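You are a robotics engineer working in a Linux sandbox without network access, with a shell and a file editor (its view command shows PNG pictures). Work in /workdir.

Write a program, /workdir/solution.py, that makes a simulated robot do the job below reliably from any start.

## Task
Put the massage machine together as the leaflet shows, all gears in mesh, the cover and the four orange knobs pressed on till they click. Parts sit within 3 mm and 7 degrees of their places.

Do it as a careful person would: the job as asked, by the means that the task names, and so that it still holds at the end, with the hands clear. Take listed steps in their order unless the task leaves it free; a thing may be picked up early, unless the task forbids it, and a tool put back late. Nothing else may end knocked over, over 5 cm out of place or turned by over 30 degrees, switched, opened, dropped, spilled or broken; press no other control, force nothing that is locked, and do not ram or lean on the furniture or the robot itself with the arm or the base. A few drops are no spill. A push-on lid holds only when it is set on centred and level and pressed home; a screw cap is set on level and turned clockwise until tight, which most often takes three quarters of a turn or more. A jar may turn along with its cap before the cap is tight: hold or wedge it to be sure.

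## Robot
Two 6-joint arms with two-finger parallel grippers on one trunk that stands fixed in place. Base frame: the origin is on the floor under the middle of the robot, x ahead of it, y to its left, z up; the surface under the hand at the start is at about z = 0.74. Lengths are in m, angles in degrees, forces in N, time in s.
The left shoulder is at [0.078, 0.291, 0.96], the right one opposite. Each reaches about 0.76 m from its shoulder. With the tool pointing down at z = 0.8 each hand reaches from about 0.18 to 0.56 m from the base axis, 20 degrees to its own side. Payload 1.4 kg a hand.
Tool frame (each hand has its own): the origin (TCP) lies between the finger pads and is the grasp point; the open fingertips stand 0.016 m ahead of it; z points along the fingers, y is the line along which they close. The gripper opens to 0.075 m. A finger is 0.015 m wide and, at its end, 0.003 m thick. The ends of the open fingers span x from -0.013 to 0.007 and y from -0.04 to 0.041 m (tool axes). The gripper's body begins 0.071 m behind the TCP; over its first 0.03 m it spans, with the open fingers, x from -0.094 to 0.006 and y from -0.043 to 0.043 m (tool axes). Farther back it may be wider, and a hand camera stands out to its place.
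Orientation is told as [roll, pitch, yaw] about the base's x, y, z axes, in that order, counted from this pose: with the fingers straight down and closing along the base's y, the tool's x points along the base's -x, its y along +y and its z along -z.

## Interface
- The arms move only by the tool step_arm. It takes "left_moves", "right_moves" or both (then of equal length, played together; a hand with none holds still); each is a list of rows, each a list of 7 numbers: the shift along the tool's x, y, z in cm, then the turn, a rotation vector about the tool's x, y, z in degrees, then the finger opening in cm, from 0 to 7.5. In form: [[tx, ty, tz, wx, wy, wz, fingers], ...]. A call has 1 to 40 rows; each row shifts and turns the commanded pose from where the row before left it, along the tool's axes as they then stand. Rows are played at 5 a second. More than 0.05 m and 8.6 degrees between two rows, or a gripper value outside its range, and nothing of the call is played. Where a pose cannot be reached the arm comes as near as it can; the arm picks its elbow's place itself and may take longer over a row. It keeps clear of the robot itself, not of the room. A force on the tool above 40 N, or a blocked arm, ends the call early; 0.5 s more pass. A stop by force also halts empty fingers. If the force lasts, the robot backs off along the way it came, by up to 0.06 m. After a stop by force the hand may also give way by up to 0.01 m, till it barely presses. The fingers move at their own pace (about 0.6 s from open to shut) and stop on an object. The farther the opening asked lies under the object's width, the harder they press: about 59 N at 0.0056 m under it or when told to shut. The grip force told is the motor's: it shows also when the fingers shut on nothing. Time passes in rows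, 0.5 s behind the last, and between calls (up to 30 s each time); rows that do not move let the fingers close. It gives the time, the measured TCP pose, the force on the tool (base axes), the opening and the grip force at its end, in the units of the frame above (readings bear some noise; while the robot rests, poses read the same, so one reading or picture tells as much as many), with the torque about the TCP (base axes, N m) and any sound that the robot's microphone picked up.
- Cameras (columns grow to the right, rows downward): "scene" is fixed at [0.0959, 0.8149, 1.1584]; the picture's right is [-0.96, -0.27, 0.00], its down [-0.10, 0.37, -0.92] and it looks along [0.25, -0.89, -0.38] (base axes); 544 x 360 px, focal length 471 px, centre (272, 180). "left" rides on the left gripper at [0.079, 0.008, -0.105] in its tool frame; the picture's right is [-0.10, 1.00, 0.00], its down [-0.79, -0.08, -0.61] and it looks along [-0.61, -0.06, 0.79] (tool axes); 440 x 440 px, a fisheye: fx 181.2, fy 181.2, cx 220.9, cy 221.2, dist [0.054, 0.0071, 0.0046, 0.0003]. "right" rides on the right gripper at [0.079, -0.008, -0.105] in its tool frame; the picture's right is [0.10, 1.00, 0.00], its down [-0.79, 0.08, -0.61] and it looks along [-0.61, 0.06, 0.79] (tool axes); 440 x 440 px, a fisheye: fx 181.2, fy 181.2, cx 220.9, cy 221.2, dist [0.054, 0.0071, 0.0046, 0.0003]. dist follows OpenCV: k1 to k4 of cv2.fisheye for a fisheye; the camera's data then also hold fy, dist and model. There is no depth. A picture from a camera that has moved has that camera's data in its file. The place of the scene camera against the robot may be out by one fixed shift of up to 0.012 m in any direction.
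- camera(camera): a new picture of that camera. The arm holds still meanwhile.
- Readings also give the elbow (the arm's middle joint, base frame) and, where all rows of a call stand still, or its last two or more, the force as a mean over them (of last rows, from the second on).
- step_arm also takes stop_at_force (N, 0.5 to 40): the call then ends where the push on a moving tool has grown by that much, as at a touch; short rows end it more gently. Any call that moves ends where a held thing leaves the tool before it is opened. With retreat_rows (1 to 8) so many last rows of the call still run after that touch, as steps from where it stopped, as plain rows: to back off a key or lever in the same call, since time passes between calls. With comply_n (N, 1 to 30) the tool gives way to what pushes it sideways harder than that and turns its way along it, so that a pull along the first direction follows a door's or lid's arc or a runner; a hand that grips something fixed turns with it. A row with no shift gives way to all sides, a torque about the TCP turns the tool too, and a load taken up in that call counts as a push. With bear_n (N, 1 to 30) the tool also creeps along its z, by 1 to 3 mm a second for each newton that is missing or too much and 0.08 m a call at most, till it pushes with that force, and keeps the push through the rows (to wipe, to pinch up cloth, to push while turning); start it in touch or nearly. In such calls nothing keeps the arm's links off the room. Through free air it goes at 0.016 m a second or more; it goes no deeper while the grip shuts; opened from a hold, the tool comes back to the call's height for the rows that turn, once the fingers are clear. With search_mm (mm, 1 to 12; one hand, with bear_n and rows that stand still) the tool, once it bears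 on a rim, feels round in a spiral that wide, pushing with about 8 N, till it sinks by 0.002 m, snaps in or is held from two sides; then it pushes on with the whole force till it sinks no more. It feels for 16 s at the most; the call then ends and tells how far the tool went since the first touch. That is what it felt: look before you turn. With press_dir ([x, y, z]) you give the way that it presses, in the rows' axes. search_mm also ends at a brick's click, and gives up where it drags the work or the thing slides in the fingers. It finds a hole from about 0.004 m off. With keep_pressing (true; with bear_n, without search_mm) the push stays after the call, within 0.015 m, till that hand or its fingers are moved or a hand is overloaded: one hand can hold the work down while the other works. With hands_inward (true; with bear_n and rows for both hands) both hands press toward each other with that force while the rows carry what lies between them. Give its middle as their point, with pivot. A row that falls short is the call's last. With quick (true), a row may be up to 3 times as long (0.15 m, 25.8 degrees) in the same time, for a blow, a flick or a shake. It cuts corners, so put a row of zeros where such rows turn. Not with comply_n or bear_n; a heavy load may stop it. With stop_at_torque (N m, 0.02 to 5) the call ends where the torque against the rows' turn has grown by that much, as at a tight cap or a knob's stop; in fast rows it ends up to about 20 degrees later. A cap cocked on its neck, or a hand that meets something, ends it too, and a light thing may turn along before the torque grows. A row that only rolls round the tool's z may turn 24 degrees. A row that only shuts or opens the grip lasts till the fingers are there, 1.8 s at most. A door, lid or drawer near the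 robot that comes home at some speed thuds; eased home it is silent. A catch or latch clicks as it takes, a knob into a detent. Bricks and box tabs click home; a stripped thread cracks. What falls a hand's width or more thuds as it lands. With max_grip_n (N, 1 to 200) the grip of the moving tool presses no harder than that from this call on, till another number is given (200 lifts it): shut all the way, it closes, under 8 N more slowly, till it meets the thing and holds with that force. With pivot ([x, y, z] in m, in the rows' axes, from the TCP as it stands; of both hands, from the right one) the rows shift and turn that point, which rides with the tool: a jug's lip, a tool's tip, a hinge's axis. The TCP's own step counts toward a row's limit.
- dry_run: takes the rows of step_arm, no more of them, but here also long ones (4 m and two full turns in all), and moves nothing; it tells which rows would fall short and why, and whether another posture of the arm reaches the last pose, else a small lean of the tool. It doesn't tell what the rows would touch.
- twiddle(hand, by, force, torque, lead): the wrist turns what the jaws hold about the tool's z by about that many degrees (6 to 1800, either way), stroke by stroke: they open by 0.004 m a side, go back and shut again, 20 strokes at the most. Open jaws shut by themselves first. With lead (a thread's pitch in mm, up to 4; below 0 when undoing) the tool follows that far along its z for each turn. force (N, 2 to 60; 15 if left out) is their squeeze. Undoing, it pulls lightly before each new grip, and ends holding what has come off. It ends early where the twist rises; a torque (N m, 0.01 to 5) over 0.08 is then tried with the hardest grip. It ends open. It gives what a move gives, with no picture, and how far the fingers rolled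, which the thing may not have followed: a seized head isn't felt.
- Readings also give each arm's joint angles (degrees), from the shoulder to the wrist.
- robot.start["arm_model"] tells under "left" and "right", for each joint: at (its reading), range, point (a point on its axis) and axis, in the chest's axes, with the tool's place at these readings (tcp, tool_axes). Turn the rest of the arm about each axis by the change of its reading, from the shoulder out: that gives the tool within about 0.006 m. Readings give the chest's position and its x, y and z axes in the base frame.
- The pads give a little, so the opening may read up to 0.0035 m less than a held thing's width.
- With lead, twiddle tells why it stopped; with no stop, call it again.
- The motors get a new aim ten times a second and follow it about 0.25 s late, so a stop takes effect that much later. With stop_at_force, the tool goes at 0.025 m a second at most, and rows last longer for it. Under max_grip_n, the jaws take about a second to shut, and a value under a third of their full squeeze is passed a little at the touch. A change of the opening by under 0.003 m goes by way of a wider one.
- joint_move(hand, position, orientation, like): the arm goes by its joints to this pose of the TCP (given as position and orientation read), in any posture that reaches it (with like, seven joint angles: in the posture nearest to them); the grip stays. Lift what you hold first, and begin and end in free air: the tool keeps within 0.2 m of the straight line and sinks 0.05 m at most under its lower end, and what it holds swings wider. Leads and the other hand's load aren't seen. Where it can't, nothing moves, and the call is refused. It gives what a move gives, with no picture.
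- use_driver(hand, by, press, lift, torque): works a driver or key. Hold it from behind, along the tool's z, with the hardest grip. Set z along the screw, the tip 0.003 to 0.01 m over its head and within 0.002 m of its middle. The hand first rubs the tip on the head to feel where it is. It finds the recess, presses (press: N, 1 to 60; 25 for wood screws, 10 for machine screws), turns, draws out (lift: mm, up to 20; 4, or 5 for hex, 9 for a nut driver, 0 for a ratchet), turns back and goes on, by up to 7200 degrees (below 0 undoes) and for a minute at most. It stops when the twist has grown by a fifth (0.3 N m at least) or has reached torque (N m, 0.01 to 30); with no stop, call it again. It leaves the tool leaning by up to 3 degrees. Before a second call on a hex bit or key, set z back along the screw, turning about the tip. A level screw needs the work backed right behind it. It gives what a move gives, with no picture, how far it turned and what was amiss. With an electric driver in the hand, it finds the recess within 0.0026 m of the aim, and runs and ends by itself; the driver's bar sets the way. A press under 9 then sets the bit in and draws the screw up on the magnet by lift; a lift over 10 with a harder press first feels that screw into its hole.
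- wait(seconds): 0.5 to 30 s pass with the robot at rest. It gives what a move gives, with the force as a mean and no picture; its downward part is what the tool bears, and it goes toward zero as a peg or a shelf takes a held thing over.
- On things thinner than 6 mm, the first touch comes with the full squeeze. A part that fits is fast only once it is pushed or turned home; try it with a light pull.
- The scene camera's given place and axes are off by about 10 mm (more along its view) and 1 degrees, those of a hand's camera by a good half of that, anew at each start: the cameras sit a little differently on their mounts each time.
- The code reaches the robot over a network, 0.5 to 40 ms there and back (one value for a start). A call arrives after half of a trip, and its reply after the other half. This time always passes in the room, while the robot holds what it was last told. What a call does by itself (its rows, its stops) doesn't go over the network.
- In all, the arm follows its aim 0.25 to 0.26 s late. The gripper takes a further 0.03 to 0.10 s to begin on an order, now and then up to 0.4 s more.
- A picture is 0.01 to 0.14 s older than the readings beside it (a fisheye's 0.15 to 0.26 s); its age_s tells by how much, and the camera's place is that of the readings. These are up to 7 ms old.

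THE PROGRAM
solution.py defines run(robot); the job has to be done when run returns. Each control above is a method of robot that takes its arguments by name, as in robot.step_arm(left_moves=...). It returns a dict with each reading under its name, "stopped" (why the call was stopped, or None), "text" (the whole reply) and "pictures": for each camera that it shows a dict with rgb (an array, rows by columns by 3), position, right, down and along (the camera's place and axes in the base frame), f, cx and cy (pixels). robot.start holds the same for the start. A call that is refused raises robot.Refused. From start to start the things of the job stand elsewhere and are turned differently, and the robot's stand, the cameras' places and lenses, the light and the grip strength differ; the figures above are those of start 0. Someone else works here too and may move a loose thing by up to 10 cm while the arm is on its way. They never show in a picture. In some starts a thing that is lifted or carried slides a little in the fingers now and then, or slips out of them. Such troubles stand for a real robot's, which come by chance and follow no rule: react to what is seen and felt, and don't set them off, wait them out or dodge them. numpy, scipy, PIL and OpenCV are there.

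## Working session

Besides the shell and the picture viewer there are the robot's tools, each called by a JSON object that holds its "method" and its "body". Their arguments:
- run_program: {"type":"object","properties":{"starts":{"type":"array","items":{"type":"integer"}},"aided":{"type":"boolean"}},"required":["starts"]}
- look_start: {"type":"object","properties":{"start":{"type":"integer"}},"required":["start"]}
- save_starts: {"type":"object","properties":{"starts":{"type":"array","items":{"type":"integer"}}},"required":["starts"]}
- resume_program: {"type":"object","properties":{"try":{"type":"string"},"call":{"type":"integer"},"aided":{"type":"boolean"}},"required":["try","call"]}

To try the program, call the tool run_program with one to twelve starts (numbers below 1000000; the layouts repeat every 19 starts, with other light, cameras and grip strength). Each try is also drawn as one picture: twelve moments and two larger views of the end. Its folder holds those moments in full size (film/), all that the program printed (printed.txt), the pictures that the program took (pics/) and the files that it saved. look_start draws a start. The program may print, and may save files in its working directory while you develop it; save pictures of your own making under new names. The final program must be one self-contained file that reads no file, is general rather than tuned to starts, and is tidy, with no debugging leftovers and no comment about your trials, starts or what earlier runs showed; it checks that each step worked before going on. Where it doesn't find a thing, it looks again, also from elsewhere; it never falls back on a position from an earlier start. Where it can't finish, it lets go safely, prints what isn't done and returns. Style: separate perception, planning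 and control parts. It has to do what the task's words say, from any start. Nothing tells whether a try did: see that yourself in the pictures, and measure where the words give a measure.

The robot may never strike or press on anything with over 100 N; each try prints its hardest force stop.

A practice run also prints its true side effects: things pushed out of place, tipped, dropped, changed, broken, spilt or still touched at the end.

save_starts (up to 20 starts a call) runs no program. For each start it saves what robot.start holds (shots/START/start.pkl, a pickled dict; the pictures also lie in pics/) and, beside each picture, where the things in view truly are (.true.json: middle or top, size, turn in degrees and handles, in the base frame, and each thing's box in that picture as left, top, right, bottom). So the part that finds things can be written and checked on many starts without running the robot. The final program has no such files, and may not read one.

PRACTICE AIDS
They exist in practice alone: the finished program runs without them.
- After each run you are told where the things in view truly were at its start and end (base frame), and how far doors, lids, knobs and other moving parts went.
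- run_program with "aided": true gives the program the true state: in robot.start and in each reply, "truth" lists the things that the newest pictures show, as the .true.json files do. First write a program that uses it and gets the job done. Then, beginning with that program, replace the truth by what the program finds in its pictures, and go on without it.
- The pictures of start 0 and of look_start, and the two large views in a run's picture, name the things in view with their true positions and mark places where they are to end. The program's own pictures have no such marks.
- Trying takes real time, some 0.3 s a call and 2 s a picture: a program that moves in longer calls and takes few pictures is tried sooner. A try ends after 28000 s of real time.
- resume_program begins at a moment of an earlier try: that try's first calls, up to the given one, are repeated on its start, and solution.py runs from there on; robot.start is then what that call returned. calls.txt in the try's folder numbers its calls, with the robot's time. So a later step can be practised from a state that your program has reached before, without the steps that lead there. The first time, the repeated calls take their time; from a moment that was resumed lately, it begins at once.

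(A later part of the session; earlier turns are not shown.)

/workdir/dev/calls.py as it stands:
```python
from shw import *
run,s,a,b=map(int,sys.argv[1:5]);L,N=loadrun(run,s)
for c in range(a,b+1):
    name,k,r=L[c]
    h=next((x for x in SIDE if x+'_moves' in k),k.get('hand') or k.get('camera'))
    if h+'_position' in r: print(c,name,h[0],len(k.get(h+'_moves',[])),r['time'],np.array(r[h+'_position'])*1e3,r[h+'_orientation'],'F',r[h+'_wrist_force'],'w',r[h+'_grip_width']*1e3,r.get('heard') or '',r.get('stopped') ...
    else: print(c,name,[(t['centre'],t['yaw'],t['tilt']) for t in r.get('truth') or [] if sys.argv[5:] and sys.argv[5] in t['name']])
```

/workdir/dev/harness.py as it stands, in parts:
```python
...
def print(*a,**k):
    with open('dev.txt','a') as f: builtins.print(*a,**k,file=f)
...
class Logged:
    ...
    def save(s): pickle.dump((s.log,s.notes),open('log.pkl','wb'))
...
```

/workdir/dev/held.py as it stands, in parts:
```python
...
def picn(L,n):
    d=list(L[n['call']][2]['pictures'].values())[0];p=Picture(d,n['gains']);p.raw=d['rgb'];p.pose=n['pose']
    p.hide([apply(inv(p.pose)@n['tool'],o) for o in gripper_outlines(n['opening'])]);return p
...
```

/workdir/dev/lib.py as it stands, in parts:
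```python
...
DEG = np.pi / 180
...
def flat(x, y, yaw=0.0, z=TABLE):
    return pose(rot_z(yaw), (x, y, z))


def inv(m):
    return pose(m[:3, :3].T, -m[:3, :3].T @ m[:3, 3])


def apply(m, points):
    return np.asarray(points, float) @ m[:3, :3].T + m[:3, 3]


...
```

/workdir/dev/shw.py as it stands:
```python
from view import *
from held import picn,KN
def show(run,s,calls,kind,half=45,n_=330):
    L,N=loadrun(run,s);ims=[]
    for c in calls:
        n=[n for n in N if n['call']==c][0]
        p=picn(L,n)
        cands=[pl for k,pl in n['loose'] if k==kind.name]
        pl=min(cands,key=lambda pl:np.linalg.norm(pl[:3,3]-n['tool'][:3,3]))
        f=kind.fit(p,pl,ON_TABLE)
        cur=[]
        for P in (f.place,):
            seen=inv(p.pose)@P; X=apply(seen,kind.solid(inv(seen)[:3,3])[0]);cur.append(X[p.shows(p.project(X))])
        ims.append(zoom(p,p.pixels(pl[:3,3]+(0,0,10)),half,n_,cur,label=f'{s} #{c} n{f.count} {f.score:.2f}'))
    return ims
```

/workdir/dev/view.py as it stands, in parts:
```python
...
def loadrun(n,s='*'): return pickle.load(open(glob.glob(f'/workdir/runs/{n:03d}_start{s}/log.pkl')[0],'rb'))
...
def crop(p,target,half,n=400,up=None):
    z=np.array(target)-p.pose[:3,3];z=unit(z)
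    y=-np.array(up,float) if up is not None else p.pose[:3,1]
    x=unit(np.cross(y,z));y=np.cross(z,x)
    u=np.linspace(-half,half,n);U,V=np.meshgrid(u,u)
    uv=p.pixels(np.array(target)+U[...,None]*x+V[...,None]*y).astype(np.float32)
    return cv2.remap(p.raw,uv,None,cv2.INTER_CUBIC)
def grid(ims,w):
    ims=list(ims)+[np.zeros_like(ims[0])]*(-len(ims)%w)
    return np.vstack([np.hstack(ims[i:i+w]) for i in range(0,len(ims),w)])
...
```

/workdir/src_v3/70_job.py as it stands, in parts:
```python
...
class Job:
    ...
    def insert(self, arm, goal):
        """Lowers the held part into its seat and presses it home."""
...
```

```bash
cd /workdir; cat src/67_insertion.py src/60_control.py
```

```text
# ----------------------------------------------------------------------------
# Control: putting a held part into its seat
# ----------------------------------------------------------------------------
LOOKOUTS = ((0, 0, 0), (55, 0, 35), (30, 90, 45), (30, -90, 45), (0, 0, 70))  # ahead of and beside a seat, higher
TRIES = (0, 0, 2, -2, 3.5, -3.5)  # offsets along the line of sight, where a picture tells least


class Insertion:
    def __init__(self, hands, plan):
        self.hands, self.scene, self.planner = hands, hands.scene, hands.planner
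        self.plan, self.part, self.kind = plan, plan.part, plan.part.kind
        self.arm, self.clicks = hands.arms[plan.hand], hands.rig.clicks
        self.turn = 0  # which of the turns that look alike the part goes in with
        self.leeway = 1.3 if self.kind is KNOB else 2.2  # a part that is felt to stand higher may have missed its seat

    @property
    def goal(self):
        return alike(self.kind, self.plan.seat.goal())[self.turn]

    @property
    def clicked(self):
        return self.hands.rig.clicks > self.clicks

    def held(self):
        """The held part's place in the housing."""
        return inv(self.scene.housing) @ self.arm.tool @ self.part.place

    def offset(self):
        return (self.held() - self.goal)[:3, 3]

    def tool_over(self, height, aside=(0, 0)):
        return self.scene.housing @ shift(*aside, height) @ self.goal @ inv(self.part.place)

    def look(self, search=False):
        """Looks at the machine and at the held part. Returns whether each was seen."""
        picture, seen = self.hands.look(self.arm, search)
        held = self.scene.see_held(picture, self.arm)
        if self.kind is KNOB and seen:
            self.scene.see_disc_turn(picture.without(self.part.hulls(self.arm.tool)), self.plan.seat.mate.part)
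        return seen, held

    def hover(self, ahead=0, beside=0, higher=0):
        """Brings the held part over its seat, or near it."""
        goals = [self.scene.housing @ goal for goal in alike(self.kind, self.plan.seat.goal())]
        self.turn = self.planner.best_turn(self.arm.hand, self.plan.grip, self.part.place, goals)
        if self.turn is None:
            raise Trouble(f"the {self.kind.name} cannot be put in as it is held")
        tool = self.tool_over(max(self.scene.machine_height() + 10 - self.goal[2, 3], DEPTH[self.kind] + 20))
        tool = pose(at=rot_z(yaw_of(tool)) @ (-ahead, beside, higher)) @ tool
        self.hands.travel(self.arm, self.planner.within_reach(self.arm.hand, tool))

    def carry(self):
        """Brings the held part over its seat, with a look at the machine on the way."""
        for lookout in LOOKOUTS[self.kind is COVER:]:
            self.hover(*lookout)
            if self.look(search=True)[0]:
                if np.linalg.norm(self.offset()[:2]) > 10:
                    self.hover()
                return
        raise Lost("the machine was not seen")

    def line_up(self, height, aside=(0, 0)):
        """Brings the held part level and straight over its goal."""
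        for _ in range(3):
            self.arm.straight(self.tool_over(height, aside))
            if not self.look()[1] and self.kind is COVER:
                raise Trouble("the cover is not seen in the fingers")
            miss = change(shift(*aside, height) @ self.goal, self.held())
            if np.linalg.norm(miss[:2]) < 7 and np.linalg.norm(miss[3:]) < (3 if self.kind is COVER else 7) * DEG:
                self.arm.trim(self.tool_over(height, aside), 0.7)
                return
        raise Trouble(f"the {self.kind.name} does not come over its seat")

    def wiggle(self, force):
        """Presses while the held part is led round a small circle and turned to and fro."""
        foot = pose(at=(self.arm.tool @ self.part.place)[:3, 3])
        radius, turn = (2.5 if self.kind is KNOB else 4), {IDLER: 6, DRIVE: 4, DISC: 5}.get(self.kind, 1.5) * DEG
        moves = [flat(radius * np.cos(a), radius * np.sin(a), turn * np.sin(a / 2), 0)
                 for a in np.linspace(0, 4 * np.pi, 15)]
        self.arm.bear(force, 20, [foot @ move @ inv(foot) for move in moves + [np.eye(4)]])

    def seen_in_seat(self):
        """The part's place against its goal in a new picture, or None."""
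        place = self.scene.see_in_seat(self.hands.look(self.arm)[0], self.kind, self.goal)
        return None if place is None else inv(self.goal) @ place

    def is_down(self):
        """Whether the held part has gone all the way down, by what is felt and seen."""
        seen, felt = self.seen_in_seat(), self.offset()[2]
        if seen is None:
            return felt < self.leeway
        return seen[2, 3] < 4 and felt < (self.leeway if self.kind is KNOB else 6)

    def lower(self):
        """Lowers the held part into its seat."""
        depth, drift = DEPTH[self.kind], np.zeros(2)
        if self.kind is COVER:
            self.line_up(31)
        for attempt, distance in enumerate(TRIES):
            if attempt or self.offset()[2] > depth + 26:
                self.arm.straight(self.tool_over(depth + 18))
            if attempt and self.kind is KNOB:
                self.look()
            aside = distance * unit((inv(self.scene.housing) @ self.arm.tool)[:2, 0])
            self.line_up(depth + 5, aside + drift)
            self.arm.bear(6)
            touch = self.offset()
            if touch[2] > self.leeway and not self.clicked:
                self.wiggle(6)
            for force in (14, 28):
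                if self.kind is COVER and not self.clicked and self.offset()[2] < depth - 2:
                    self.arm.bear(force, 12)
            if self.clicked or (self.kind is not COVER and self.is_down()):
                return
            drift = np.clip(drift - 0.6 * (touch[:2] - aside), -2.5, 2.5)
            self.hands.rise(self.arm, depth + 4 - self.offset()[2])
        raise Trouble(f"the {self.kind.name} does not go in")

    def press(self, force):
        """Presses on the released part with the shut fingertips, so that it can follow its seat."""
        arm = self.arm
        arm.grip(0)
        top = apply(self.scene.housing @ self.goal, (0, 0, self.kind.solid.height + (5 if self.kind is KNOB else 14)))
        tip = (np.clip(-40 * arm.tool[2, 0], -4, 4), 0, 16)
        over = pose(arm.tool[:3, :3], top - arm.tool[:3, :3] @ tip)
        arm.straight(over)
        arm.trim(over, 1.5)
        arm.bear(force, 12)
        self.hands.rise(arm, 20)

    def is_home(self):
        """Whether the released part has clicked or, if it has no catch, has stayed down. Notes how it is turned."""
        if self.kind in (COVER, KNOB):
            return self.clicked
        seen = self.seen_in_seat()
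        if seen is not None:
            self.part.place = self.goal @ pose(rot_z(yaw_of(seen)))
        return seen is None or seen[2, 3] < 4.5

    def release(self):
        """Lets go of the part in its seat, and presses it home if it needs that."""
        seat = self.plan.seat
        self.part.place, seat.part = self.goal, self.part
        self.scene.mounted.append(self.part)
        seat.done = self.is_home()
        for force in (10, 18, 28):
            if not seat.done:
                with contextlib.suppress(Trouble):
                    self.press(force)
                seat.done = self.is_home()
        if not seat.done and self.seen_in_seat() is None:
            self.scene.mounted.remove(self.part)
            seat.part = None
            raise Lost(f"the {self.kind.name} has left its seat")

    def run(self):
        self.carry()
        try:
            self.lower()
            self.hands.let_go(self.plan)
        except Slipped:
            self.hands.let_go(self.plan)
            if self.seen_in_seat() is None:
                raise
        self.release()
# ----------------------------------------------------------------------------
# Control: moving the soft arms to true poses
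# ----------------------------------------------------------------------------
LAGS = np.radians([[0.22, 1.1, 0.4, 0.55, 0.45, 0.38],  # how far each joint stops short, turning back ...
                   [0.22, 0.75, 0.35, 0.55, 0.45, 0.38]])  # ... and turning on
CREEP_LAGS = np.radians([0, 1.0, 0.55, -0.55, 0, 0])  # the same while the hand sinks slowly
KICKED = (0, 3, 4, 5)  # the joints that answer well to a short kick
KICK_DEAD = np.radians([0.45, 0, 0, 0.3, 0.55, 0.25])  # a kick moves a joint only beyond this ...
KICK_GAIN = np.array([0.37, 1, 1, 0.42, 0.5, 0.45])  # ... and then by this share
KICK_SCATTER = 0.08 * DEG
STRETCHED = -25 * DEG  # beyond this angle of the elbow the arm takes longer to come to rest


class Trouble(Exception):
    """A step did not go as planned."""


class Lost(Trouble):
    """A thing is not where it was."""


class Slipped(Lost):
    """A held thing has left the fingers."""


def best_turns(error, slope):
    """The turns of up to three kicked joints that leave the least error, counting their own scatter."""
    least, best = error @ error, np.zeros(6)
    for joints in itertools.chain(*[itertools.combinations(KICKED, count) for count in (1, 2, 3)]):
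        used = np.isin(range(6), joints)
        turns = -np.linalg.lstsq(slope * used, error, rcond=None)[0] * used
        scatter = slope * used * (KICK_SCATTER + 0.2 * np.abs(turns))
        left = np.sum((error + slope @ turns) ** 2) + np.sum(scatter ** 2)
        if left < least:
            least, best = left, turns
    return best


class Arm:
    def __init__(self, rig, hand):
        self.rig, self.hand, self.calibration = rig, hand, rig.calibration
        self.aim = self.reading()
        self.q, self.play = inverse(hand, self.aim), np.zeros(6)
        self.asked_opening, self.load, self.lags = 75.0, None, LAGS.copy()
        first = Picture(rig.reply["pictures"][hand])
        self.calibration.mounts[hand] = find_mount(first, hand, self.opening)[0]
        first.hide([apply(inv(self.calibration.mount(hand)), o) for o in gripper_outlines(self.opening)])
        self.gains, self.told_mounts = first.table_gains(), []

    def _value(self, name):
        return self.rig.reply[f"{self.hand}_{name}"]

    def reading(self):
        turn = Rotation.from_euler("xyz", self._value("orientation"), degrees=True).as_matrix()
        return pose(turn @ DOWN, np.array(self._value("position")) * 1000)

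    @property
    def opening(self):
        return self._value("grip_width") * 1000

    @property
    def tool(self):
        return self.calibration.tool(self.hand, self.q, self.play)

    @property
    def aimed(self):
        return inverse(self.hand, self.aim)

    def update(self, reading):
        q = inverse(self.hand, reading)
        if q is None:
            return
        way = np.linalg.norm(change(forward(self.hand, self.q), reading) * (1, 1, 1, 150, 150, 150))
        if way > 0.6:
            self.calibration.travelled(self.hand, way)
            self.play = np.clip(self.play + (q - self.q) / SLACK, -1, 1)
        self.q = q

    def picture(self):
        picture = Picture(self.rig.call("camera", camera=self.hand)["pictures"][self.hand], self.gains)
        self.told_mounts.append(change(nominal_mount(self.hand), inv(self.reading()) @ picture.told))
        self.update(picture.told @ inv(nominal_mount(self.hand) @ nudge(np.mean(self.told_mounts, 0))))
        picture.pose = self.calibration.camera(self.hand, self.q, self.play)
        picture.hide([apply(inv(self.calibration.mount(self.hand)), o) for o in gripper_outlines(self.opening)])
        return picture

    def joints(self, tool):
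        q = self.calibration.joints(self.hand, tool)
        if joint_room(q) < 0:
            raise Trouble(f"the {self.hand} hand cannot reach there")
        return q

    def rows(self, path):
        tools = [self.aim] + [forward(self.hand, q) for q in path]
        steps = [change(a, b) for a, b in itertools.pairwise(tools)]
        return [[*(s[:3] / 10).tolist(), *np.degrees(s[3:]).tolist(), self.asked_opening / 10] for s in steps]

    def step(self, path, **options):
        """Plays joint poses, one a row, and gives the reply."""
        reply = self.rig.call("step_arm", **{f"{self.hand}_moves": self.rows(path)}, **options)
        self.aim = forward(self.hand, path[-1])
        if reply["stopped"] or "out of reach" in reply["text"] or "bear_n" in options:
            self.anchor()
        if "left the tool" in (reply["stopped"] or ""):
            raise Slipped(f"a part slipped out of the {self.hand} hand")
        return reply

    def run(self, path, **options):
        for first in range(0, len(path), 40):
            reply = self.step(path[first:first + 40], **options)
            if reply["stopped"] or "out of reach" in reply["text"]:
                raise Trouble(f"the {self.hand} hand was stopped: {reply['stopped'] or 'out of reach'}")

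    def anchor(self):
        """Sets the command to where the arm stands."""
        self.aim = self.reading()
        self.rig.call("joint_move", hand=self.hand, position=self._value("position"),
                      orientation=self._value("orientation"), like=self._value("joint angles"))

    def spaced(self, stations, step):
        """Rows along straight lines in joint space, easing out slowly enough for the soft arm not to swing."""
        stations = [self.aimed] + list(stations)
        dense = np.vstack([np.linspace(a, b, 8, endpoint=False) for a, b in itertools.pairwise(stations)]
                          + [stations[-1]])
        tools = [forward(self.hand, q) for q in dense]
        moves = np.array([change(a, b) for a, b in itertools.pairwise(tools)])
        needs = (np.linalg.norm(moves[:, :3], axis=1) / step, np.linalg.norm(moves[:, 3:], axis=1) / (7.5 * DEG),
                 np.abs(np.diff(dense, axis=0))[:, :3].max(1) / (5 * DEG))
        rows = np.r_[0, np.cumsum(np.max(needs, 0) + 1e-9)]
        for count in itertools.count(1):
            pace = np.minimum(np.minimum(0.5 * np.arange(1, count + 1), 0.25 * np.arange(count, 0, -1)), 1)
            if pace.sum() >= rows[-1]:
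                marks = np.cumsum(pace) / pace.sum() * rows[-1]
                return list(np.stack([np.interp(marks, rows, column) for column in dense.T], 1))

    def move(self, *tools, step=40.0):
        """Goes through these poses, aiming beyond each by the joints' lag, and learns that lag anew."""
        stations, last, play, joints = [], self.q, self.play, np.arange(6)
        for tool in tools:
            q = self.joints(tool)
            play = np.clip(play + (q + SLACK * play - last) / (0.5 * SLACK), -1, 1)
            leg, last = q + SLACK * play - last, q + SLACK * play
            stations.append(last + np.tanh(leg / (0.2 * DEG)) * self.lags[(leg > 0) * 1, joints])
        path, before = self.spaced(stations, step), self.q
        self.run(path + path[-1:] * (3 if last[2] < STRETCHED else 1))
        swung = ((self.q - before) * np.sign(leg) > 0.6 * DEG) & (np.abs(leg) > 0.2 * DEG)
        used = (leg[swung] > 0) * 1, joints[swung]
        lags = np.clip((self.aimed - self.q) * np.sign(leg), 0, 2 * LAGS[0])[swung]
        self.lags[used] += 0.6 * (lags - self.lags[used])

    def straight(self, tool, step=20.0):
        start = self.tool
        count = 1 + int(np.linalg.norm(change(start, tool)[:3]) / 15)
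        self.move(*[between(start, tool, (k + 1) / count) for k in range(count)], step=step)

    def trim(self, tool, tolerance, rounds=3):
        """Kicks the joints that help most, till the fingertips or the load's foot lie within the tolerance."""
        level = pose(at=(tool @ (self.load.place if self.load else shift(z=16)))[:3, 3])

        def miss(q):
            there = self.calibration.tool(self.hand, q, self.play) @ inv(tool) @ level
            return change(level, there) * (1, 1, 0, 20, 20, 30)

        for _ in range(rounds):
            error = miss(self.q)
            wanted = best_turns(error, np.array([miss(self.q + 1e-4 * axis) - error for axis in np.eye(6)]).T / 1e-4)
            if error @ error < tolerance ** 2 or not wanted.any():
                return
            way = np.sign(wanted)
            wanted = np.clip(wanted + SLACK * (way - self.play) * np.abs(way), -1.2 * DEG, 1.2 * DEG)
            rest = np.where(way == 0, self.aimed, self.q + wanted)
            kick = np.where(way == 0, rest, self.q + wanted / KICK_GAIN + way * KICK_DEAD)
            self.run([kick, rest, np.where(np.arange(6) == 3, wanted + self.aimed, rest)])

    def grip(self, opening, **options):
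        self.asked_opening = float(np.clip(opening, 0, 75))
        self.run([self.aimed] * 2, **options)

    def bear(self, force, rows=8, shifts=()):
        """Presses straight down with a force, meanwhile shifting the tool's pose in the base frame."""
        start = self.calibration.tool(self.hand, self.q)
        down = change(forward(self.hand, self.q), forward(self.hand, self.joints(shift(z=-5) @ start)))[:3]
        path = [self.joints(move @ start) + CREEP_LAGS for move in shifts] or [self.q + CREEP_LAGS]
        self.step(path + path[-1:] * (rows - len(path)), bear_n=force, press_dir=unit(down).tolist())

    def can_pass(self, tools):
        """Asks the robot whether the arm gets through these poses without meeting itself."""
        stations = [self.aimed] + [self.calibration.joints(self.hand, tool) for tool in tools]
        if min(joint_room(q) for q in stations) < 0:
            return False
        path = [q for a, b in itertools.pairwise(stations) for q in np.linspace(a, b, 4)[1:]]
        reply = self.rig.call("dry_run", **{f"{self.hand}_moves": self.rows(path)})
        return "would fall short" not in reply["text"]


class Rig:
    """The robot with its latest readings."""

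    def __init__(self, robot, calibration):
        self.robot, self.reply, self.calibration = robot, robot.start, calibration
        self.clicks = 0
        self.arms = {hand: Arm(self, hand) for hand in SIDE}

    def call(self, name, **arguments):
        try:
            reply = getattr(self.robot, name)(**arguments)
        except self.robot.Refused as refusal:
            raise Trouble(f"{name} was refused: {refusal}") from refusal
        self.clicks += any(sound in str(reply.get("heard")) for sound in ("snap", "click"))
        if "left_position" in reply:
            self.reply = reply
            for arm in self.arms.values():
                arm.update(arm.reading())
        return reply
```

```bash
cd /workdir; cat src/30_shapes.py; cat dev/stock.py dev/drop.py dev/x21.py dev/view.py; cat dev/harness.py
```

```text
# ----------------------------------------------------------------------------
# Perception: the shapes of the fingers and of the machine's parts
# ----------------------------------------------------------------------------
FINGER = np.array([(5.5, 0, 16), (5.5, 2.85, 16), (4.7, 7.1, -6.3), (6.4, 14.3, -29.3), (6.9, 23.2, -52.3),
                   (6.9, 26, -62), (-20, 26, -62), (-60, 2.5, -62), (-51.8, 2.46, -35.3),
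                   (-22.7, 0.33, -3.3), (-5.9, 0, 16)])
MOTOR_RING = (-15.1, 27.8)
POSTS = (-60.15, -15.05, 15.05, 60.15)


def nominal_mount(hand):
    along = unit(np.array([-0.61, -0.0612 * SIDE[hand], 0.79]))
    right = np.array([-0.1 * SIDE[hand], 0.995, 0])
    right = unit(right - along * (right @ along))
    return pose(np.c_[right, np.cross(along, right), along], (79, 8 * SIDE[hand], -105.2))


def gripper_outlines(opening):
    """Polygons in the tool's axes that cover the gripper in its own camera's picture."""
    outlines = [np.array([(7, -44, -60), (7, 44, -60), (-12, 50, -110), (-12, 34, -200),
                          (-12, -34, -200), (-12, -50, -110)], float)]
    for s in (1, -1):
        finger = (FINGER + (0, opening / 2, 0)) * (1, s, 1)
        outlines += [finger, np.vstack([finger[:6], (6.9, s * (opening / 2 + 1), -62)])]
    return outlines


def fingers_shape(opening):
    edges = (((5.5, 3.15, 14), (4.7, 7.1, -6.3), 7), ((4.7, 7.6, -8.3), (6.4, 14.3, -29.3), 8),
             ((6.4, 14.3, -29.3), (6.9, 23.2, -52.3), 10), ((5.5, 0.5, 16), (5.5, 1.1, 16), 3),
             ((-4.9, 0, 16), (3.5, 0, 16), 3), ((-22.7, 0.33, -3.3), (-6.9, 0, 15), 8),
             ((-51.8, 2.46, -35.3), (-22.7, 0.33, -3.3), 10))
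    points, tangents, kinds = join([line(a, b, n, LIGHT) for a, b, n in edges])
    points = points + (0, opening / 2, 0)
    both = join([(points, tangents, kinds), (points * (1, -1, 1), tangents * (-1, 1, -1), kinds)])
    return lambda eye: both


def seen_over_rim(points, eye):
    at_rim = points + (50 - points[:, 2:]) / (eye[2] - points[:, 2:]) * (eye - points)
    return (np.abs(at_rim[:, 0]) < 105) & (np.abs(at_rim[:, 1]) < 70)


def housing_shape():
    outer, inner = rounded(109.2, 74.45, 14.4, 50, COOL), rounded(106.7, 71.95, 11.9, 50, DARK)
    foot = rounded(107.6, 72.85, 14.4, 0.4, COOL, 6.5)
    wires = (((-39.7, -27.8), (-37.95, 11.9), 12), ((39.6, -27.8), (36, 17.9), 14), ((34, 20.5), (7.9, 29), 10))
    fittings = [arc(MOTOR_RING, 17.95, 18.05, 36, RIDGE)] + [line((*a, 8.3), (*b, 8.3), n, VALLEY) for a, b, n in wires]
    for s in (1, -1):
        fittings += [line((s * 27.9, -31.8, 18.2), (s * 27.9, -53.7, 18.2), 10, RIDGE),
                     line((s * 14, -29.8, 18.2), (s * 26, -29.8, 18.2), 6, RIDGE),
                     line((s * 14, -55.7, 18.2), (s * 26, -55.7, 18.2), 6, RIDGE)]
    fittings = join(fittings)

    def shape(eye):
        return join([only(outer, facing(outer, eye) < -0.02), inner, only(foot, facing(foot, eye) > 0.05),
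                     only(fittings, seen_over_rim(fittings[0], eye))])
    return shape


def closed_shape(drives, discs):
    """The housing with its cover on, and with drive gears and discs at these places."""
    lid, brim = rounded(110, 75, 14.3, 53.3, GREY, 4), rounded(110, 75, 14.3, 53.3, STEP)
    foot = rounded(107.6, 72.85, 14.4, 0.4, GREY, 6.5)
    top = Solid(Prism(oblong(10.5, 49.6, 1.6, (20, 4)), 53.3, 68),
                *[Prism(circle(11.1, drive[:2, 3], 24), 53.3, 59.2) for drive in drives],
                *[Prism(circle(8, drive[:2, 3], 12), 59.2, 69.2, NONE, NONE) for drive in drives])

    def shape(eye):
        edges = join([only(lid, facing(lid, eye) < -0.02), only(brim, facing(brim, eye) >= -0.02),
                      only(foot, facing(foot, eye) > 0.1), top(eye)])
        for disc, level in itertools.product(discs, (0, 6)):
            points = edges[0]
            share = np.maximum(disc[2, 3] + level - points[:, 2:], 0) / (eye[2] - points[:, 2:])
            edges = only(edges, np.linalg.norm((points + share * (eye - points) - disc[:3, 3])[:, :2], axis=1) > 45)
        for disc in discs:
            high, low = (arc(disc[:2, 3], 42.6, disc[2, 3] + z, 56, DARK) for z in (6, 0))
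            edges = join([edges, only(high, facing(high, eye) < 0), only(low, facing(low, eye) > 0.05)])
        return edges
    return shape


def disc_shape(disc, knob, places):
    """A disc with knobs at these places on it."""
    def shape(eye):
        balls = [(knob(eye - at), at) for at in places]
        return join([disc(eye)] + [(points + at, tangents, kinds) for (points, tangents, kinds), at in balls])
    return shape


def square_edges(eye):
    """The edges that show of the square end of a drive gear's shaft."""
    curves = []
    for turn in map(rot_z, np.arange(4) * np.pi / 2):
        shown = (eye @ turn)[:2] > 6
        side = [line((5.5, -5.5, 41.5), (5.5, 5.5, 41.5), 8, STEP)]
        side += [line((6, -6, 32), (6, 6, 32), 8, STEP)] if shown[0] else []
        side += [line((5.7, 5.7, 32.5), (5.7, 5.7, 40.5), 6, STEP)] if shown.any() else []
        curves.append([vectors @ turn.T for vectors in join(side)[:2]])
    return join(curves)


def square_votes(picture, seen):
    """How well the square end of a drive gear's shaft follows the picture's edges, turned on tooth by tooth."""
    votes, shifts = [], np.array(list(itertools.product(np.linspace(-1, 1, 5), repeat=2)))[:, None]
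    for tooth in range(6):
        turned = seen @ pose(rot_z(tooth * 15 * DEG))
        points, tangents = square_edges(inv(turned)[:3, 3])
        pixels = picture.project(apply(turned, points))
        along = picture.project(apply(turned, points + tangents)) - pixels

        def contrast(way):
            a, b = (np.log(np.maximum(picture.sample(pixels + shifts + s * way), 0) + 15) for s in (0.75, -0.75))
            return np.linalg.norm(a - b, axis=-1)

        right, wrong = contrast(unit(along)[:, ::-1] * (1, -1)), contrast(unit(along))
        agreement = np.hypot(right, wrong) ** 0.2 * np.cos(np.minimum(4 * np.arctan2(wrong, right), np.pi))
        votes.append((agreement @ (np.linalg.norm(along, axis=1) * picture.shows(pixels))).max())
    return np.array(votes)
import sys;sys.path.insert(0,'/workdir/dev')
from shw import *
def survey(run,s,a=0,count=14):
    L,N=loadrun(run,s);N=[n for n in N if n['call']>=a][:count]
    sc=Scene();h=N[-1]['housing'];sc.calibration.state[72:]=h[0,3],h[1,3],yaw_of(h)
    P=[picn(L,n) for n in N]
    sc.leaflet,sc.platform=find_leaflet(P),find_platform(P)
    sc.mounted=[Part(KN[k],pl) for k,pl in N[-1]['mounted']]
    return sc,P
def explain(sc,P,kind,at):
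    P=[sc.table_only(p) for p in P]
    axes=[np.arange(a-80,a+80,2.) for a in at];pts=np.stack(np.meshgrid(*axes,TABLE+kind.level),-1)[:,:,0]
    V=[TopView(p,pts) for p in P];S=[kind.spot(v) for v in V]
    marks=cv2.GaussianBlur(sum(v.weight*np.maximum(s,0) for v,s in zip(V,S))/(sum(v.weight for v in V)+.1),(0,0),1)
    print('mark',marks[33:48,33:48].max(),'w',np.array([v.weight[40,40] for v in V]),'spot',np.array([s[35:46,35:46].max() for s in S]))
    ims=[]
    for i in np.argsort([-v.weight[40,40] for v in V])[:4]:
        f=kind.seek(P[i],flat(*at));print(i,'share %.2f'%f.share(least=40),f.count,f.place[:3,3])
        X=apply(f.seen,kind.solid(inv(f.seen)[:3,3])[0]);X=X[P[i].shows(P[i].project(X))]
        ims.append(zoom(P[i],P[i].pixels(np.r_[at,750]),60,330,[X],label=i,gain=1.1))
    save(grid(ims,4))
if __name__=='__main__':
    run,s,a=map(int,sys.argv[1:4]);explain(*survey(run,s,a),KN[sys.argv[4]],list(map(float,sys.argv[5:7])))
# drops the parts named in DROPS over the machine on purpose
DROPS=[]
_carry=Insertion.carry
def carry(self):
    h=self.hands
    if DROPS and DROPS[0] is self.kind:
        DROPS.pop(0);arm=self.arm
        rng=np.random.default_rng(int(abs(arm.tool[0,3])*1e3))
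        self.hover()
        here=arm.tool;span={COVER:(110,90),DISC:(95,65)}.get(self.kind,(90,58))
        for _ in range(200):
            at=apply(self.scene.housing,(*(rng.uniform(-1,1,2)*span),0))
            t=pose(at=(at-(here@self.part.place)[:3,3])*(1,1,0)+(0,0,rng.uniform(0,10)))@here
            t[:3,:3]=rot_z(rng.uniform(-.5,.5))@t[:3,:3]
            if h.planner.room(arm.hand,t)>4*DEG and Relief(self.scene).crowding(apply(t,hand_points(60)))<1 and arm.can_pass([t]): break
        arm.move(t)
        print('DROP',self.kind.name,'at',apply(inv(self.scene.housing),(arm.tool@self.part.place)[:3,3]))
        with contextlib.suppress(Trouble): arm.grip(self.plan.grip.wide)
        arm.load=None
        raise Slipped('test drop')
    _carry(self)
Insertion.carry=carry
def which(robot):
    return int(os.getcwd().split('start')[-1])
def _run(robot):
    s=which(robot);job=Job(robot);bat,mot,i1,i2,dri,cov,dis,kno=job.steps
    before,drops=[([dri,cov],[dis,dis,kno]),([dri],[cov]),([bat],[mot,i1,dri])][s%3]
    try:
        job.find_all()
        for seats in before: job.do_step(seats)
        for seats in drops:
            DROPS.append(seats[0].kind)
            for _ in range(3):
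                try:
                    if DROPS: job.fill(seats[0])
                except Trouble as t:
                    print('trouble',t);job.free_hand()
            print('SURVEY',seats[0].kind.name,ncall()+1)
            job.hands.survey([],1)
    except Trouble as t: print('stop',t)
import sys;sys.path.insert(0,'/workdir/dev')
from lib import *
import pickle,glob
from PIL import Image
np.set_printoptions(precision=2,suppress=True,linewidth=200)
def loadrun(n,s='*'): return pickle.load(open(glob.glob(f'/workdir/runs/{n:03d}_start{s}/log.pkl')[0],'rb'))
def pic(L,i,pose=None):
    d=list(L[i][2]['pictures'].values())[0];p=Picture(d);p.raw=d['rgb']
    if pose is not None: p.pose=pose
    return p
def save(a,f='/workdir/tmp/a.png'): Image.fromarray(np.clip(a,0,255).astype(np.uint8)).save(f)
def crop(p,target,half,n=400,up=None):
    z=np.array(target)-p.pose[:3,3];z=unit(z)
    y=-np.array(up,float) if up is not None else p.pose[:3,1]
    x=unit(np.cross(y,z));y=np.cross(z,x)
    u=np.linspace(-half,half,n);U,V=np.meshgrid(u,u)
    uv=p.pixels(np.array(target)+U[...,None]*x+V[...,None]*y).astype(np.float32)
    return cv2.remap(p.raw,uv,None,cv2.INTER_CUBIC)
def grid(ims,w):
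    ims=list(ims)+[np.zeros_like(ims[0])]*(-len(ims)%w)
    return np.vstack([np.hstack(ims[i:i+w]) for i in range(0,len(ims),w)])
def zoom(p,c,half,n=400,curves=(),gain=1.3,label=None):
    "raw pixel crop around pixel c with curves (camera-frame points) drawn"
    k=n/(2*half);A=np.array([[k,0,n/2-k*c[0]],[0,k,n/2-k*c[1]]])
    im=np.clip(cv2.warpAffine(p.raw,A,(n,n),flags=cv2.INTER_CUBIC)*float(gain),0,255).astype(np.uint8)
    for X,col in zip(curves,[(0,255,0),(255,0,255),(0,255,255),(255,255,0)]*9):
        for u in p.project(X)*k+A[:,2]:
            if np.all(np.abs(u)<5000): cv2.circle(im,tuple(np.rint(u*16).astype(int)),12,col,-1,cv2.LINE_AA,4)
    if label: cv2.putText(im,str(label),(3,14),0,.45,(255,255,0),1,cv2.LINE_AA)
    return im
import pickle, os, time, traceback, builtins
np.set_printoptions(precision=1,suppress=True,linewidth=200)
def print(*a,**k):
    with open('dev.txt','a') as f: builtins.print(*a,**k,file=f)
U=np.array([1,1,1,57.3,57.3,57.3])
class Logged:
    def __init__(s,robot): s._r=robot; s.start=robot.start; s.Refused=robot.Refused; s.log=[('start',{},robot.start)]; s.notes=[]
    def __getattr__(s,name):
        if name.startswith('__'): raise AttributeError(name)
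        def f(**k):
            r=getattr(s._r,name)(**k); s.log.append((name,k,r))
            extra={a:b for a,b in r.items() if not a.startswith(('left_','right_','chest','left joints','right joints')) and a not in('text','time','pictures','truth','taken') and not a.startswith('stopped in') and b is not None}
            if name!='dry_run' and extra or name=='dry_run' and 'would fall' in r['text']: print(f"  #{len(s.log)-1} t{r.get('time')}",name,{a:b for a,b in k.items() if 'moves' not in a and a!='press_dir'},str(extra)[:230])
            return r
        return f
    def note(s,**k): s.notes.append(dict(k,call=len(s.log)-1))
    def save(s): pickle.dump((s.log,s.notes),open('log.pkl','wb'))
WORD={'battery':'battery','motor':'motor','idler':'idler','drive gear':'drive','cover':'cover','disc':'disc','knob':'knob'}
def true_rel(job,kind,near):
    "true place of the part of this kind nearest to `near` (housing frame)"
    T=job.rig.reply.get('truth') or []
    H=[t for t in T if 'housing' in t['name']]
    if H: job.trueH=flat(H[0]['centre'][0]*1e3,H[0]['centre'][1]*1e3,H[0]['yaw']*DEG)
    if not T or not hasattr(job,'trueH'): return None
    C=[(apply(inv(job.trueH),np.array(t['centre'])*1e3)-(0,0,t['size'][2]*500),t) for t in T if WORD[kind.name] in t['name']]
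    if not C: return None
    c,t=min(C,key=lambda c:np.linalg.norm(c[0]-near[:3,3]))
    return np.r_[c-near[:3,3],wrap(t['yaw']*DEG-yaw_of(job.trueH)-yaw_of(near),kind.period)/DEG,t['tilt']]
def wrap_method(cls,name,after=None,before=None):
    old=getattr(cls,name)
    def new(self,*a,**k):
        if before: before(self,*a,**k)
        r=old(self,*a,**k)
        if after: after(self,r,*a,**k)
        return r
    setattr(cls,name,new)
JOB=[None]
def ncall(): return len(JOB[0].rig.robot.log)-1
def held_line(job,arm,tag):
    ins=getattr(job,'ins',None)
    if arm.load is None or ins is None or ins.turn is None: return
    g=ins.goal
    m=inv(job.scene.housing)@arm.tool@arm.load.place
    e=np.r_[m[:3,3]-g[:3,3],change(pose(g[:3,:3]),pose(m[:3,:3]))[3:]/DEG]
    print(f'  #{ncall()} {tag} est',e,'true',true_rel(job,arm.load.kind,g) if tag[:4] in('look','held') else '','F',np.array(arm._value('wrist_force')),'w%.1f'%arm.opening)
def after_look(job,r,arm,*a,**k):
    job.rig.robot.note(kind='look',hand=arm.hand,q=arm.q,play=arm.play,pose=r[0].pose,tool=arm.tool,housing=job.scene.housing,seen=r[1],opening=arm.opening,gains=arm.gains,
        load=arm.load and (arm.load.kind.name,arm.load.place),mounted=[(p.kind.name,p.place) for p in job.scene.mounted],loose=[(p.kind.name,p.place) for p in job.scene.loose])
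    held_line(job,arm,'look' if r[1] else 'look(no machine)')
wrap_method(Hands,'look',after_look)
wrap_method(Scene,'see_held',lambda s,r,p,arm:held_line(JOB[0],arm,'held' if r else 'held(not seen)'))
wrap_method(Scene,'see_gripped',lambda s,r,p,arm:print(f'  #{ncall()} gripped',r,'w%.1f'%arm.opening,arm.load.place[:3,3]))
wrap_method(Scene,'see_loose',lambda s,r,p,part,k:print(f'  #{ncall()} loose',r,part.place[:2,3],round(yaw_of(part.place)/DEG),'true-est',true_rel(JOB[0],part.kind,inv(s.housing)@part.place)))
wrap_method(Scene,'take_stock',lambda s,r,*a:print('stock',[(p.kind.name[:3],*p.place[:2,3].round().astype(int).tolist()) for p in s.loose],'housing',s.housing[:2,3],round(yaw_of(s.housing)/DEG),'missing',[k.name for k in KINDS if s.missing(k)]))
wrap_method(Scene,'see_disc_turn',lambda s,r,p,d:print(f'  #{ncall()} disc turn %.1f -> %.1f'%(d.y0/DEG,yaw_of(d.place)/DEG),'true-est',true_rel(JOB[0],DISC,d.place)),lambda s,p,d:setattr(d,'y0',yaw_of(d.place)))
wrap_method(Arm,'trim',lambda arm,r,tool,*a,**k:print(f'  #{ncall()} trim',arm.miss0,'->',(arm.tool@shift(z=16)-tool@shift(z=16))[:3,3],change(tool,arm.tool)[3:]/DEG,'n',ncall()-arm.n0),
    lambda arm,tool,*a,**k:arm.__dict__.update(n0=ncall(),miss0=(arm.tool@shift(z=16)-tool@shift(z=16))[:3,3]))
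wrap_method(Arm,'bear',lambda arm,r,*a,**k:held_line(JOB[0],arm,'bear%g%s'%(a[0],'w' if len(a)>2 else '')))
wrap_method(Part,'weigh_turn',lambda s,r,p,f:s.kind is DRIVE and print('  votes',s.votes))
def before_pick(job,plan):
    job.ins=None;job.plan=plan
    print(f"#{ncall()} t{job.rig.reply['time']:.0f} PICK {plan.part.kind.name} {plan.hand} lean {plan.lean/DEG:.0f} heading {wrap(plan.heading)/DEG:.0f} width {plan.grip.width} cost {plan.cost:.1f}",'via table' if plan.stops else '')
wrap_method(Hands,'pick',None,before_pick)
def before_grip(arm,opening,**k):
    if opening==0 and not JOB[0].ins: print(f'  #{ncall()} at grasp',change(JOB[0].plan.grasp(),arm.tool)[:2],'z %.1f'%(arm.tool-JOB[0].plan.grasp())[2,3])
wrap_method(Arm,'grip',None,before_grip)
wrap_method(Insertion,'__init__',lambda s,r,*a:setattr(JOB[0],'ins',s))
wrap_method(Scene,'see_in_seat',lambda s,r,p,kind,goal:print(f'  #{ncall()} home?' if any(a.load for a in JOB[0].rig.arms.values()) else 'DONE',kind.name,None if r is None else change(goal,r)*U,'true',true_rel(JOB[0],kind,goal)))
wrap_method(Insertion,'press',None,lambda s,f:print('PRESS',f))
wrap_method(Hands,'__init__',lambda job,r,*a:JOB.__setitem__(0,job))
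_run=run
def run(robot):
    robot=Logged(robot)
    try: _run(robot)
    except Exception: print(traceback.format_exc());builtins.print('CRASH')
    finally: robot.save()
```

```bash
cd /workdir; sed -n 1,400p runs/031_start2/dev.txt | grep -n "" | sed -n '/SURVEY idler/,$p' | cut -c1-260 | head -60; ls runs/031_start2 runs/031_start2/film | head -40
```

```text
48:SURVEY idler 134
49:  votes [  7.6  -1.2  -8.9 -15.1 -11.7  -3.4]
50:  votes [ 15.2  -4.5 -20.5 -27.2 -19.8   0.1]
51:  votes [  6.9   3.  -11.5 -16.  -13.9  -5.8]
52:stock [('mot', 244, -497), ('idl', 651, -302), ('dri', 633, -110), ('dri', 603, 204), ('cov', 417, -375), ('dis', 484, 125), ('dis', 361, 251), ('kno', 409, 115), ('kno', 324, 33), ('kno', 327, -84), ('kno', 422, -243)] housing [460.2 -47.6] -90 missing ['i
53:  votes [ 24.8  -7.9 -37.3 -43.3 -33.7  -1.7]
54:  #163 loose True [ 634.3 -110.5] 67 true-est [-0.2 -0.   0.1  0.4  0. ]
55:#163 t321 PICK drive gear right lean 40 heading -8 width 22 cost 3.3 via table
56:  votes [ 40.2  10.3 -42.  -52.6 -37.2   0.8]
57:  #165 loose True [ 634.9 -110.5] 67 true-est [-0.1 -0.6  0.7  0.2  0. ]
58:  #165 trim [-1.   1.3  1.4] -> [-1.   1.3  1.4] [-0.2  0.1  0. ] n 0
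59:  #166 trim [1.3 1.2 2.4] -> [1.3 1.2 2.4] [-0.2 -0.5  0.2] n 0
60:  #166 at grasp [-2.3  1.3] z 2.4
61:  #168 gripped False w20.5 [17.  -0.  28.1]
62:  #176 t341.6 step_arm {} {'heard': 'thud, thud, thud'}
63:  #179 loose False [261.2  -4.3] 180 true-est [-207.4  338.9    0.    27.2    0. ]
64:trouble the drive gear is no longer in its place
65:  #182 loose False [261.2  -4.3] 180 true-est [-207.3  338.7    0.    27.1    0. ]
66:trouble the drive gear is no longer in its place
67:  #185 loose False [261.2  -4.3] 180 true-est [-207.3  338.7    0.    27.1    0. ]
68:trouble the drive gear is no longer in its place
69:SURVEY drive gear 186
70:stock [('idl', 651, -304), ('dri', 602, 204), ('cov', 419, -374), ('dis', 486, 126), ('dis', 361, 248), ('kno', 325, 33), ('kno', 424, -243), ('kno', 409, 114), ('kno', 328, -84)] housing [460. -48.] -90 missing ['motor', 'idler', 'drive gear']
runs/031_start2:
calls.txt
dev.txt
film
film.png
log.pkl
pics
printed.txt
solution.py

runs/031_start2/film:
00_0s.png
01_19s.png
02_41s.png
03_79s.png
04_96s.png
05_125s.png
06_150s.png
07_180s.png
08_231s.png
09_281s.png
10_355s.png
11_404s.png
```

```bash
cd /workdir/dev; export OMP_NUM_THREADS=1 OPENBLAS_NUM_THREADS=1; python calls.py 31 2 166 180 | cut -c1-250; cat > ../tmp/q1.py <<'E'
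import sys;sys.path.insert(0,'/workdir/dev')
from shw import *
L,N=loadrun(31,2)
ims=[]
for n in N:
    if 168<=n['call']<=180:
        p=picn(L,n);print(n['call'],n['tool'][:3,3])
        ims.append(np.array(p.raw))
save(grid(ims,3))
E
python ../tmp/q1.py
```

```text
166 step_arm r 6 325.4 [ 635.1 -103.1  779.9] [2.8, -42.9, -10.4] F [-0.4, 0.5, 2.7] w 41.6  
167 step_arm r 2 326.7 [ 635.3 -103.5  779.9] [2.7, -42.9, -10.3] F [-2.0, -0.6, 2.8] w 20.5  
168 camera []
169 step_arm r 8 328.9 [ 632.4 -105.1  805.3] [2.2, -42.4, -10.0] F [-0.6, -0.8, -3.1] w 20.5  
170 step_arm r 23 334.2 [258.8   1.4 805.2] [-1.5, -42.1, 105.8] F [1.0, -1.3, 2.6] w 20.5  
171 camera []
172 step_arm r 5 335.8 [257.3   0.9 780.3] [-1.3, -42.0, 106.4] F [0.1, -0.3, 1.1] w 20.5  
173 step_arm r 8 337.9 [259.6   3.9 779. ] [-2.4, -42.7, 107.1] F [-0.7, -1.8, 6.2] w 20.5  
174 joint_move r 0 338.7 [259.8   4.5 779.8] [-2.6, -42.8, 107.3] F [-0.6, -1.3, -0.7] w 20.5  
175 step_arm r 2 339.8 [260.    4.3 779.7] [-2.6, -42.8, 107.3] F [1.7, 0.1, 0.1] w 42.2  
176 step_arm r 6 341.6 [263.4   4.2 829.6] [-3.8, -43.1, 107.9] F [-0.1, 0.5, -3.0] w 42.2 thud, thud, thud 
177 dry_run []
178 step_arm r 9 344.9 [259.    4.5 838.1] [-1.5, -13.0, 105.2] F [1.6, 0.7, 0.1] w 42.2  
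179 camera []
180 dry_run []
168 [ 629.83 -109.08  771.84]
171 [260.81 -11.51 797.62]
179 [259.97  -8.39 833.46]
```

View /workdir/tmp/a.png

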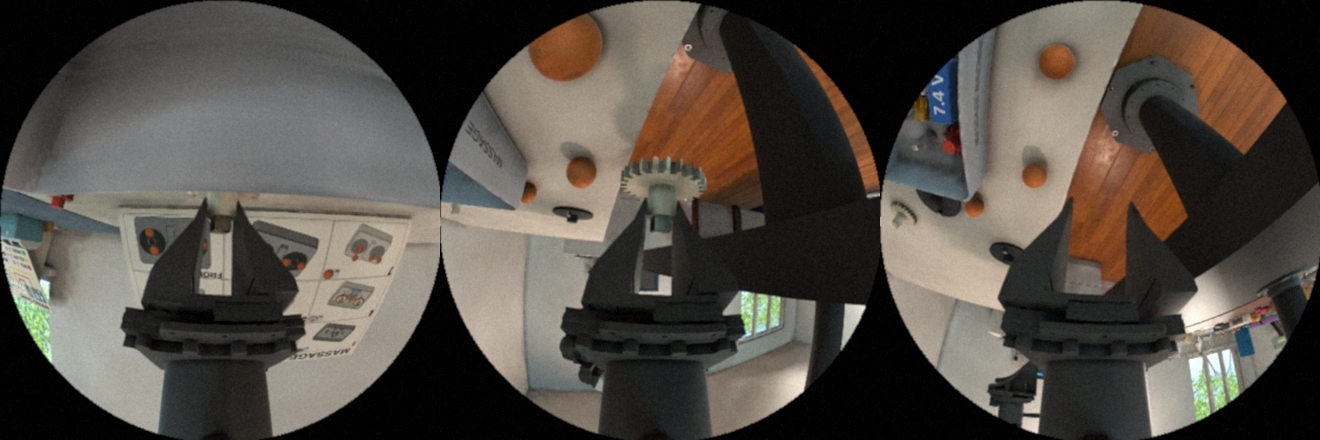

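```bash
cd /workdir/dev; export OMP_NUM_THREADS=1 OPENBLAS_NUM_THREADS=1; cat shw.py held.py | head -60; cat > stray_cases.py <<'E'
import sys;sys.path.insert(0,'/workdir/dev')
from stock import *
import re
WORD={'battery':'battery','motor':'motor','idler':'idler','drive gear':'drive','cover':'cover','disc':'disc','knob':'knob'}
def cases(run=31):
    out=[]
    for d in sorted(glob.glob(f'/workdir/runs/{run:03d}_start*'),key=lambda d:int(d.split('start')[-1])):
        s=int(d.split('start')[-1])
        for m in re.finditer(r'SURVEY (.*) (\d+)',open(d+'/dev.txt').read()):
            out.append((s,m[1],int(m[2])))
    return out
def truth(L,a,b):
    T={}
    for name,k,r in L[a:b]:
        if name=='camera':
            for t in r.get('truth') or []: T[t['name']]=t
    return T
if __name__=='__main__':
  for s,kind,a in cases():
    L,N=loadrun(31,s);N=[n for n in N if n['call']>=a][:14]
    T=truth(L,a,N[-1]['call']+1);H=[t for n,t in T.items() if 'housing' in n][0]
    H=flat(H['centre'][0]*1e3,H['centre'][1]*1e3,H['yaw']*DEG)
    for n,t in T.items():
        c=apply(inv(H),np.array(t['centre'])*1e3)
        if WORD[kind] in n and (t['tilt']>2 or c[2]-t['size'][2]*500>2): print(s,a,n,c.round(),np.array(t['size'])*1e3,'yaw',t['yaw'],'tilt',t['tilt'])
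  print(t)
E
python stray_cases.py
```

```text
from view import *
from held import picn,KN
def show(run,s,calls,kind,half=45,n_=330):
    L,N=loadrun(run,s);ims=[]
    for c in calls:
        n=[n for n in N if n['call']==c][0]
        p=picn(L,n)
        cands=[pl for k,pl in n['loose'] if k==kind.name]
        pl=min(cands,key=lambda pl:np.linalg.norm(pl[:3,3]-n['tool'][:3,3]))
        f=kind.fit(p,pl,ON_TABLE)
        cur=[]
        for P in (f.place,):
            seen=inv(p.pose)@P; X=apply(seen,kind.solid(inv(seen)[:3,3])[0]);cur.append(X[p.shows(p.project(X))])
        ims.append(zoom(p,p.pixels(pl[:3,3]+(0,0,10)),half,n_,cur,label=f'{s} #{c} n{f.count} {f.score:.2f}'))
    return ims
from view import *
import lib
KN={k.name:k for k in KINDS[::-1]};KN["fallen"]=FALLEN
WORD={'battery':'battery','motor':'motor','idler':'idler','drive gear':'drive','cover':'cover','disc':'disc','knob':'knob'}
def picn(L,n):
    d=list(L[n['call']][2]['pictures'].values())[0];p=Picture(d,n['gains']);p.raw=d['rgb'];p.pose=n['pose']
    p.hide([apply(inv(p.pose)@n['tool'],o) for o in gripper_outlines(n['opening'])]);return p
def true_in_housing(r,name,near):
    T=r.get('truth') or [];H=[t for t in T if 'housing' in t['name']]
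    if not H: return None
    H=flat(H[0]['centre'][0]*1e3,H[0]['centre'][1]*1e3,H[0]['yaw']*DEG)
    C=[apply(inv(H),np.array(t['centre'])*1e3)-(0,0,t['size'][2]*500) for t in T if WORD[name] in t['name']]
    C=[c for c in C if np.linalg.norm(c-near)<10]
    return C[0] if C else None
def held_cases(runs):
    for f in runs:
        L,N=pickle.load(open(f+'/log.pkl','rb'))
        for n in N:
            if n['kind']=='look' and n['load'] and n['seen']:
                name,place=n['load'];m=inv(n['housing'])@n['tool']@place
                t=true_in_housing(L[n['call']][2],name,m[:3,3])
                if t is not None:
                    m=m.copy();m[:3,3]=t;p=picn(L,n);yield f,n,name,p,inv(p.pose)@n['housing']@m
0 115 kneading disc [ 61. -66.  65.] [86. 86. 22.] yaw 101.0 tilt 0
0 158 kneading disc [ 61. -66.  65.] [86. 86. 22.] yaw 101.0 tilt 0
1 106 machine cover [-9. 45. 68.] [220. 150.  25.] yaw 111.0 tilt 15
2 88 gear motor [ -8. -19.  32.] [32. 32. 40.] yaw -42.0 tilt 70
2 186 drive gear [ -89.  119. -723.] [64. 64. 42.] yaw -58.0 tilt 128
5 68 gear motor [-69.  25.  23.] [32. 32. 40.] yaw -172.0 tilt 91
5 112 idler gear [ 16. -52.  51.] [34. 34. 21.] yaw -92.0 tilt 0
7 122 machine cover [58. 33. 69.] [220. 150.  25.] yaw 93.0 tilt 15
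9 156 kneading disc [-163.  -17.   16.] [86. 86. 22.] yaw 75.0 tilt 6
9 195 kneading disc [-163.  -17.   16.] [86. 86. 22.] yaw 75.0 tilt 6
10 99 machine cover [-18.  16.  74.] [220. 150.  25.] yaw 112.0 tilt 11
11 100 gear motor [-36. -18.  23.] [32. 32. 40.] yaw -15.0 tilt 91
11 144 idler gear [-12.   1.  44.] [34. 34. 21.] yaw -50.0 tilt 21
11 189 drive gear [33. 36. 34.] [64. 64. 42.] yaw -119.0 tilt 11
13 109 machine cover [26. 59. 64.] [220. 150.  25.] yaw -97.0 tilt 14
14 68 gear motor [-70. -29.  27.] [32. 32. 40.] yaw -133.0 tilt 0
14 112 idler gear [ 88. -17.  17.] [34. 34. 21.] yaw 30.0 tilt 0
{'name': 'black plug', 'centre': [0.593, -0.576, 0.748], 'size': [0.016, 0.016, 0.048], 'yaw': 1.0, 'tilt': 90, 'foot_top_z': [0.739, 0.757]}
```

```bash
cd /workdir/dev; export OMP_NUM_THREADS=1 OPENBLAS_NUM_THREADS=1; cat > ../tmp/q2.py <<'E'
import sys;sys.path.insert(0,'/workdir/dev')
from stray_cases import *
ims=[]
for run,(s,kind,a) in [(31,c) for c in cases()]+[(30,(124,'disc',228))]:
    L,N=loadrun(run,s);N=[n for n in N if n['call']>=a][:14]
    H=N[-1]['housing'];P=[picn(L,n) for n in N]
    p=P[2]
    im=np.clip(crop(p,H[:3,3]+(0,0,40),150,260,up=(1,0,0))*1.2,0,255).astype(np.uint8).copy()
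    cv2.putText(im,f'{s}:{a} {kind}',(3,14),0,.45,(255,255,0),1,cv2.LINE_AA);ims.append(im)
print(len(ims))
save(grid(ims,6))
E
python ../tmp/q2.py
```

```text
26
```

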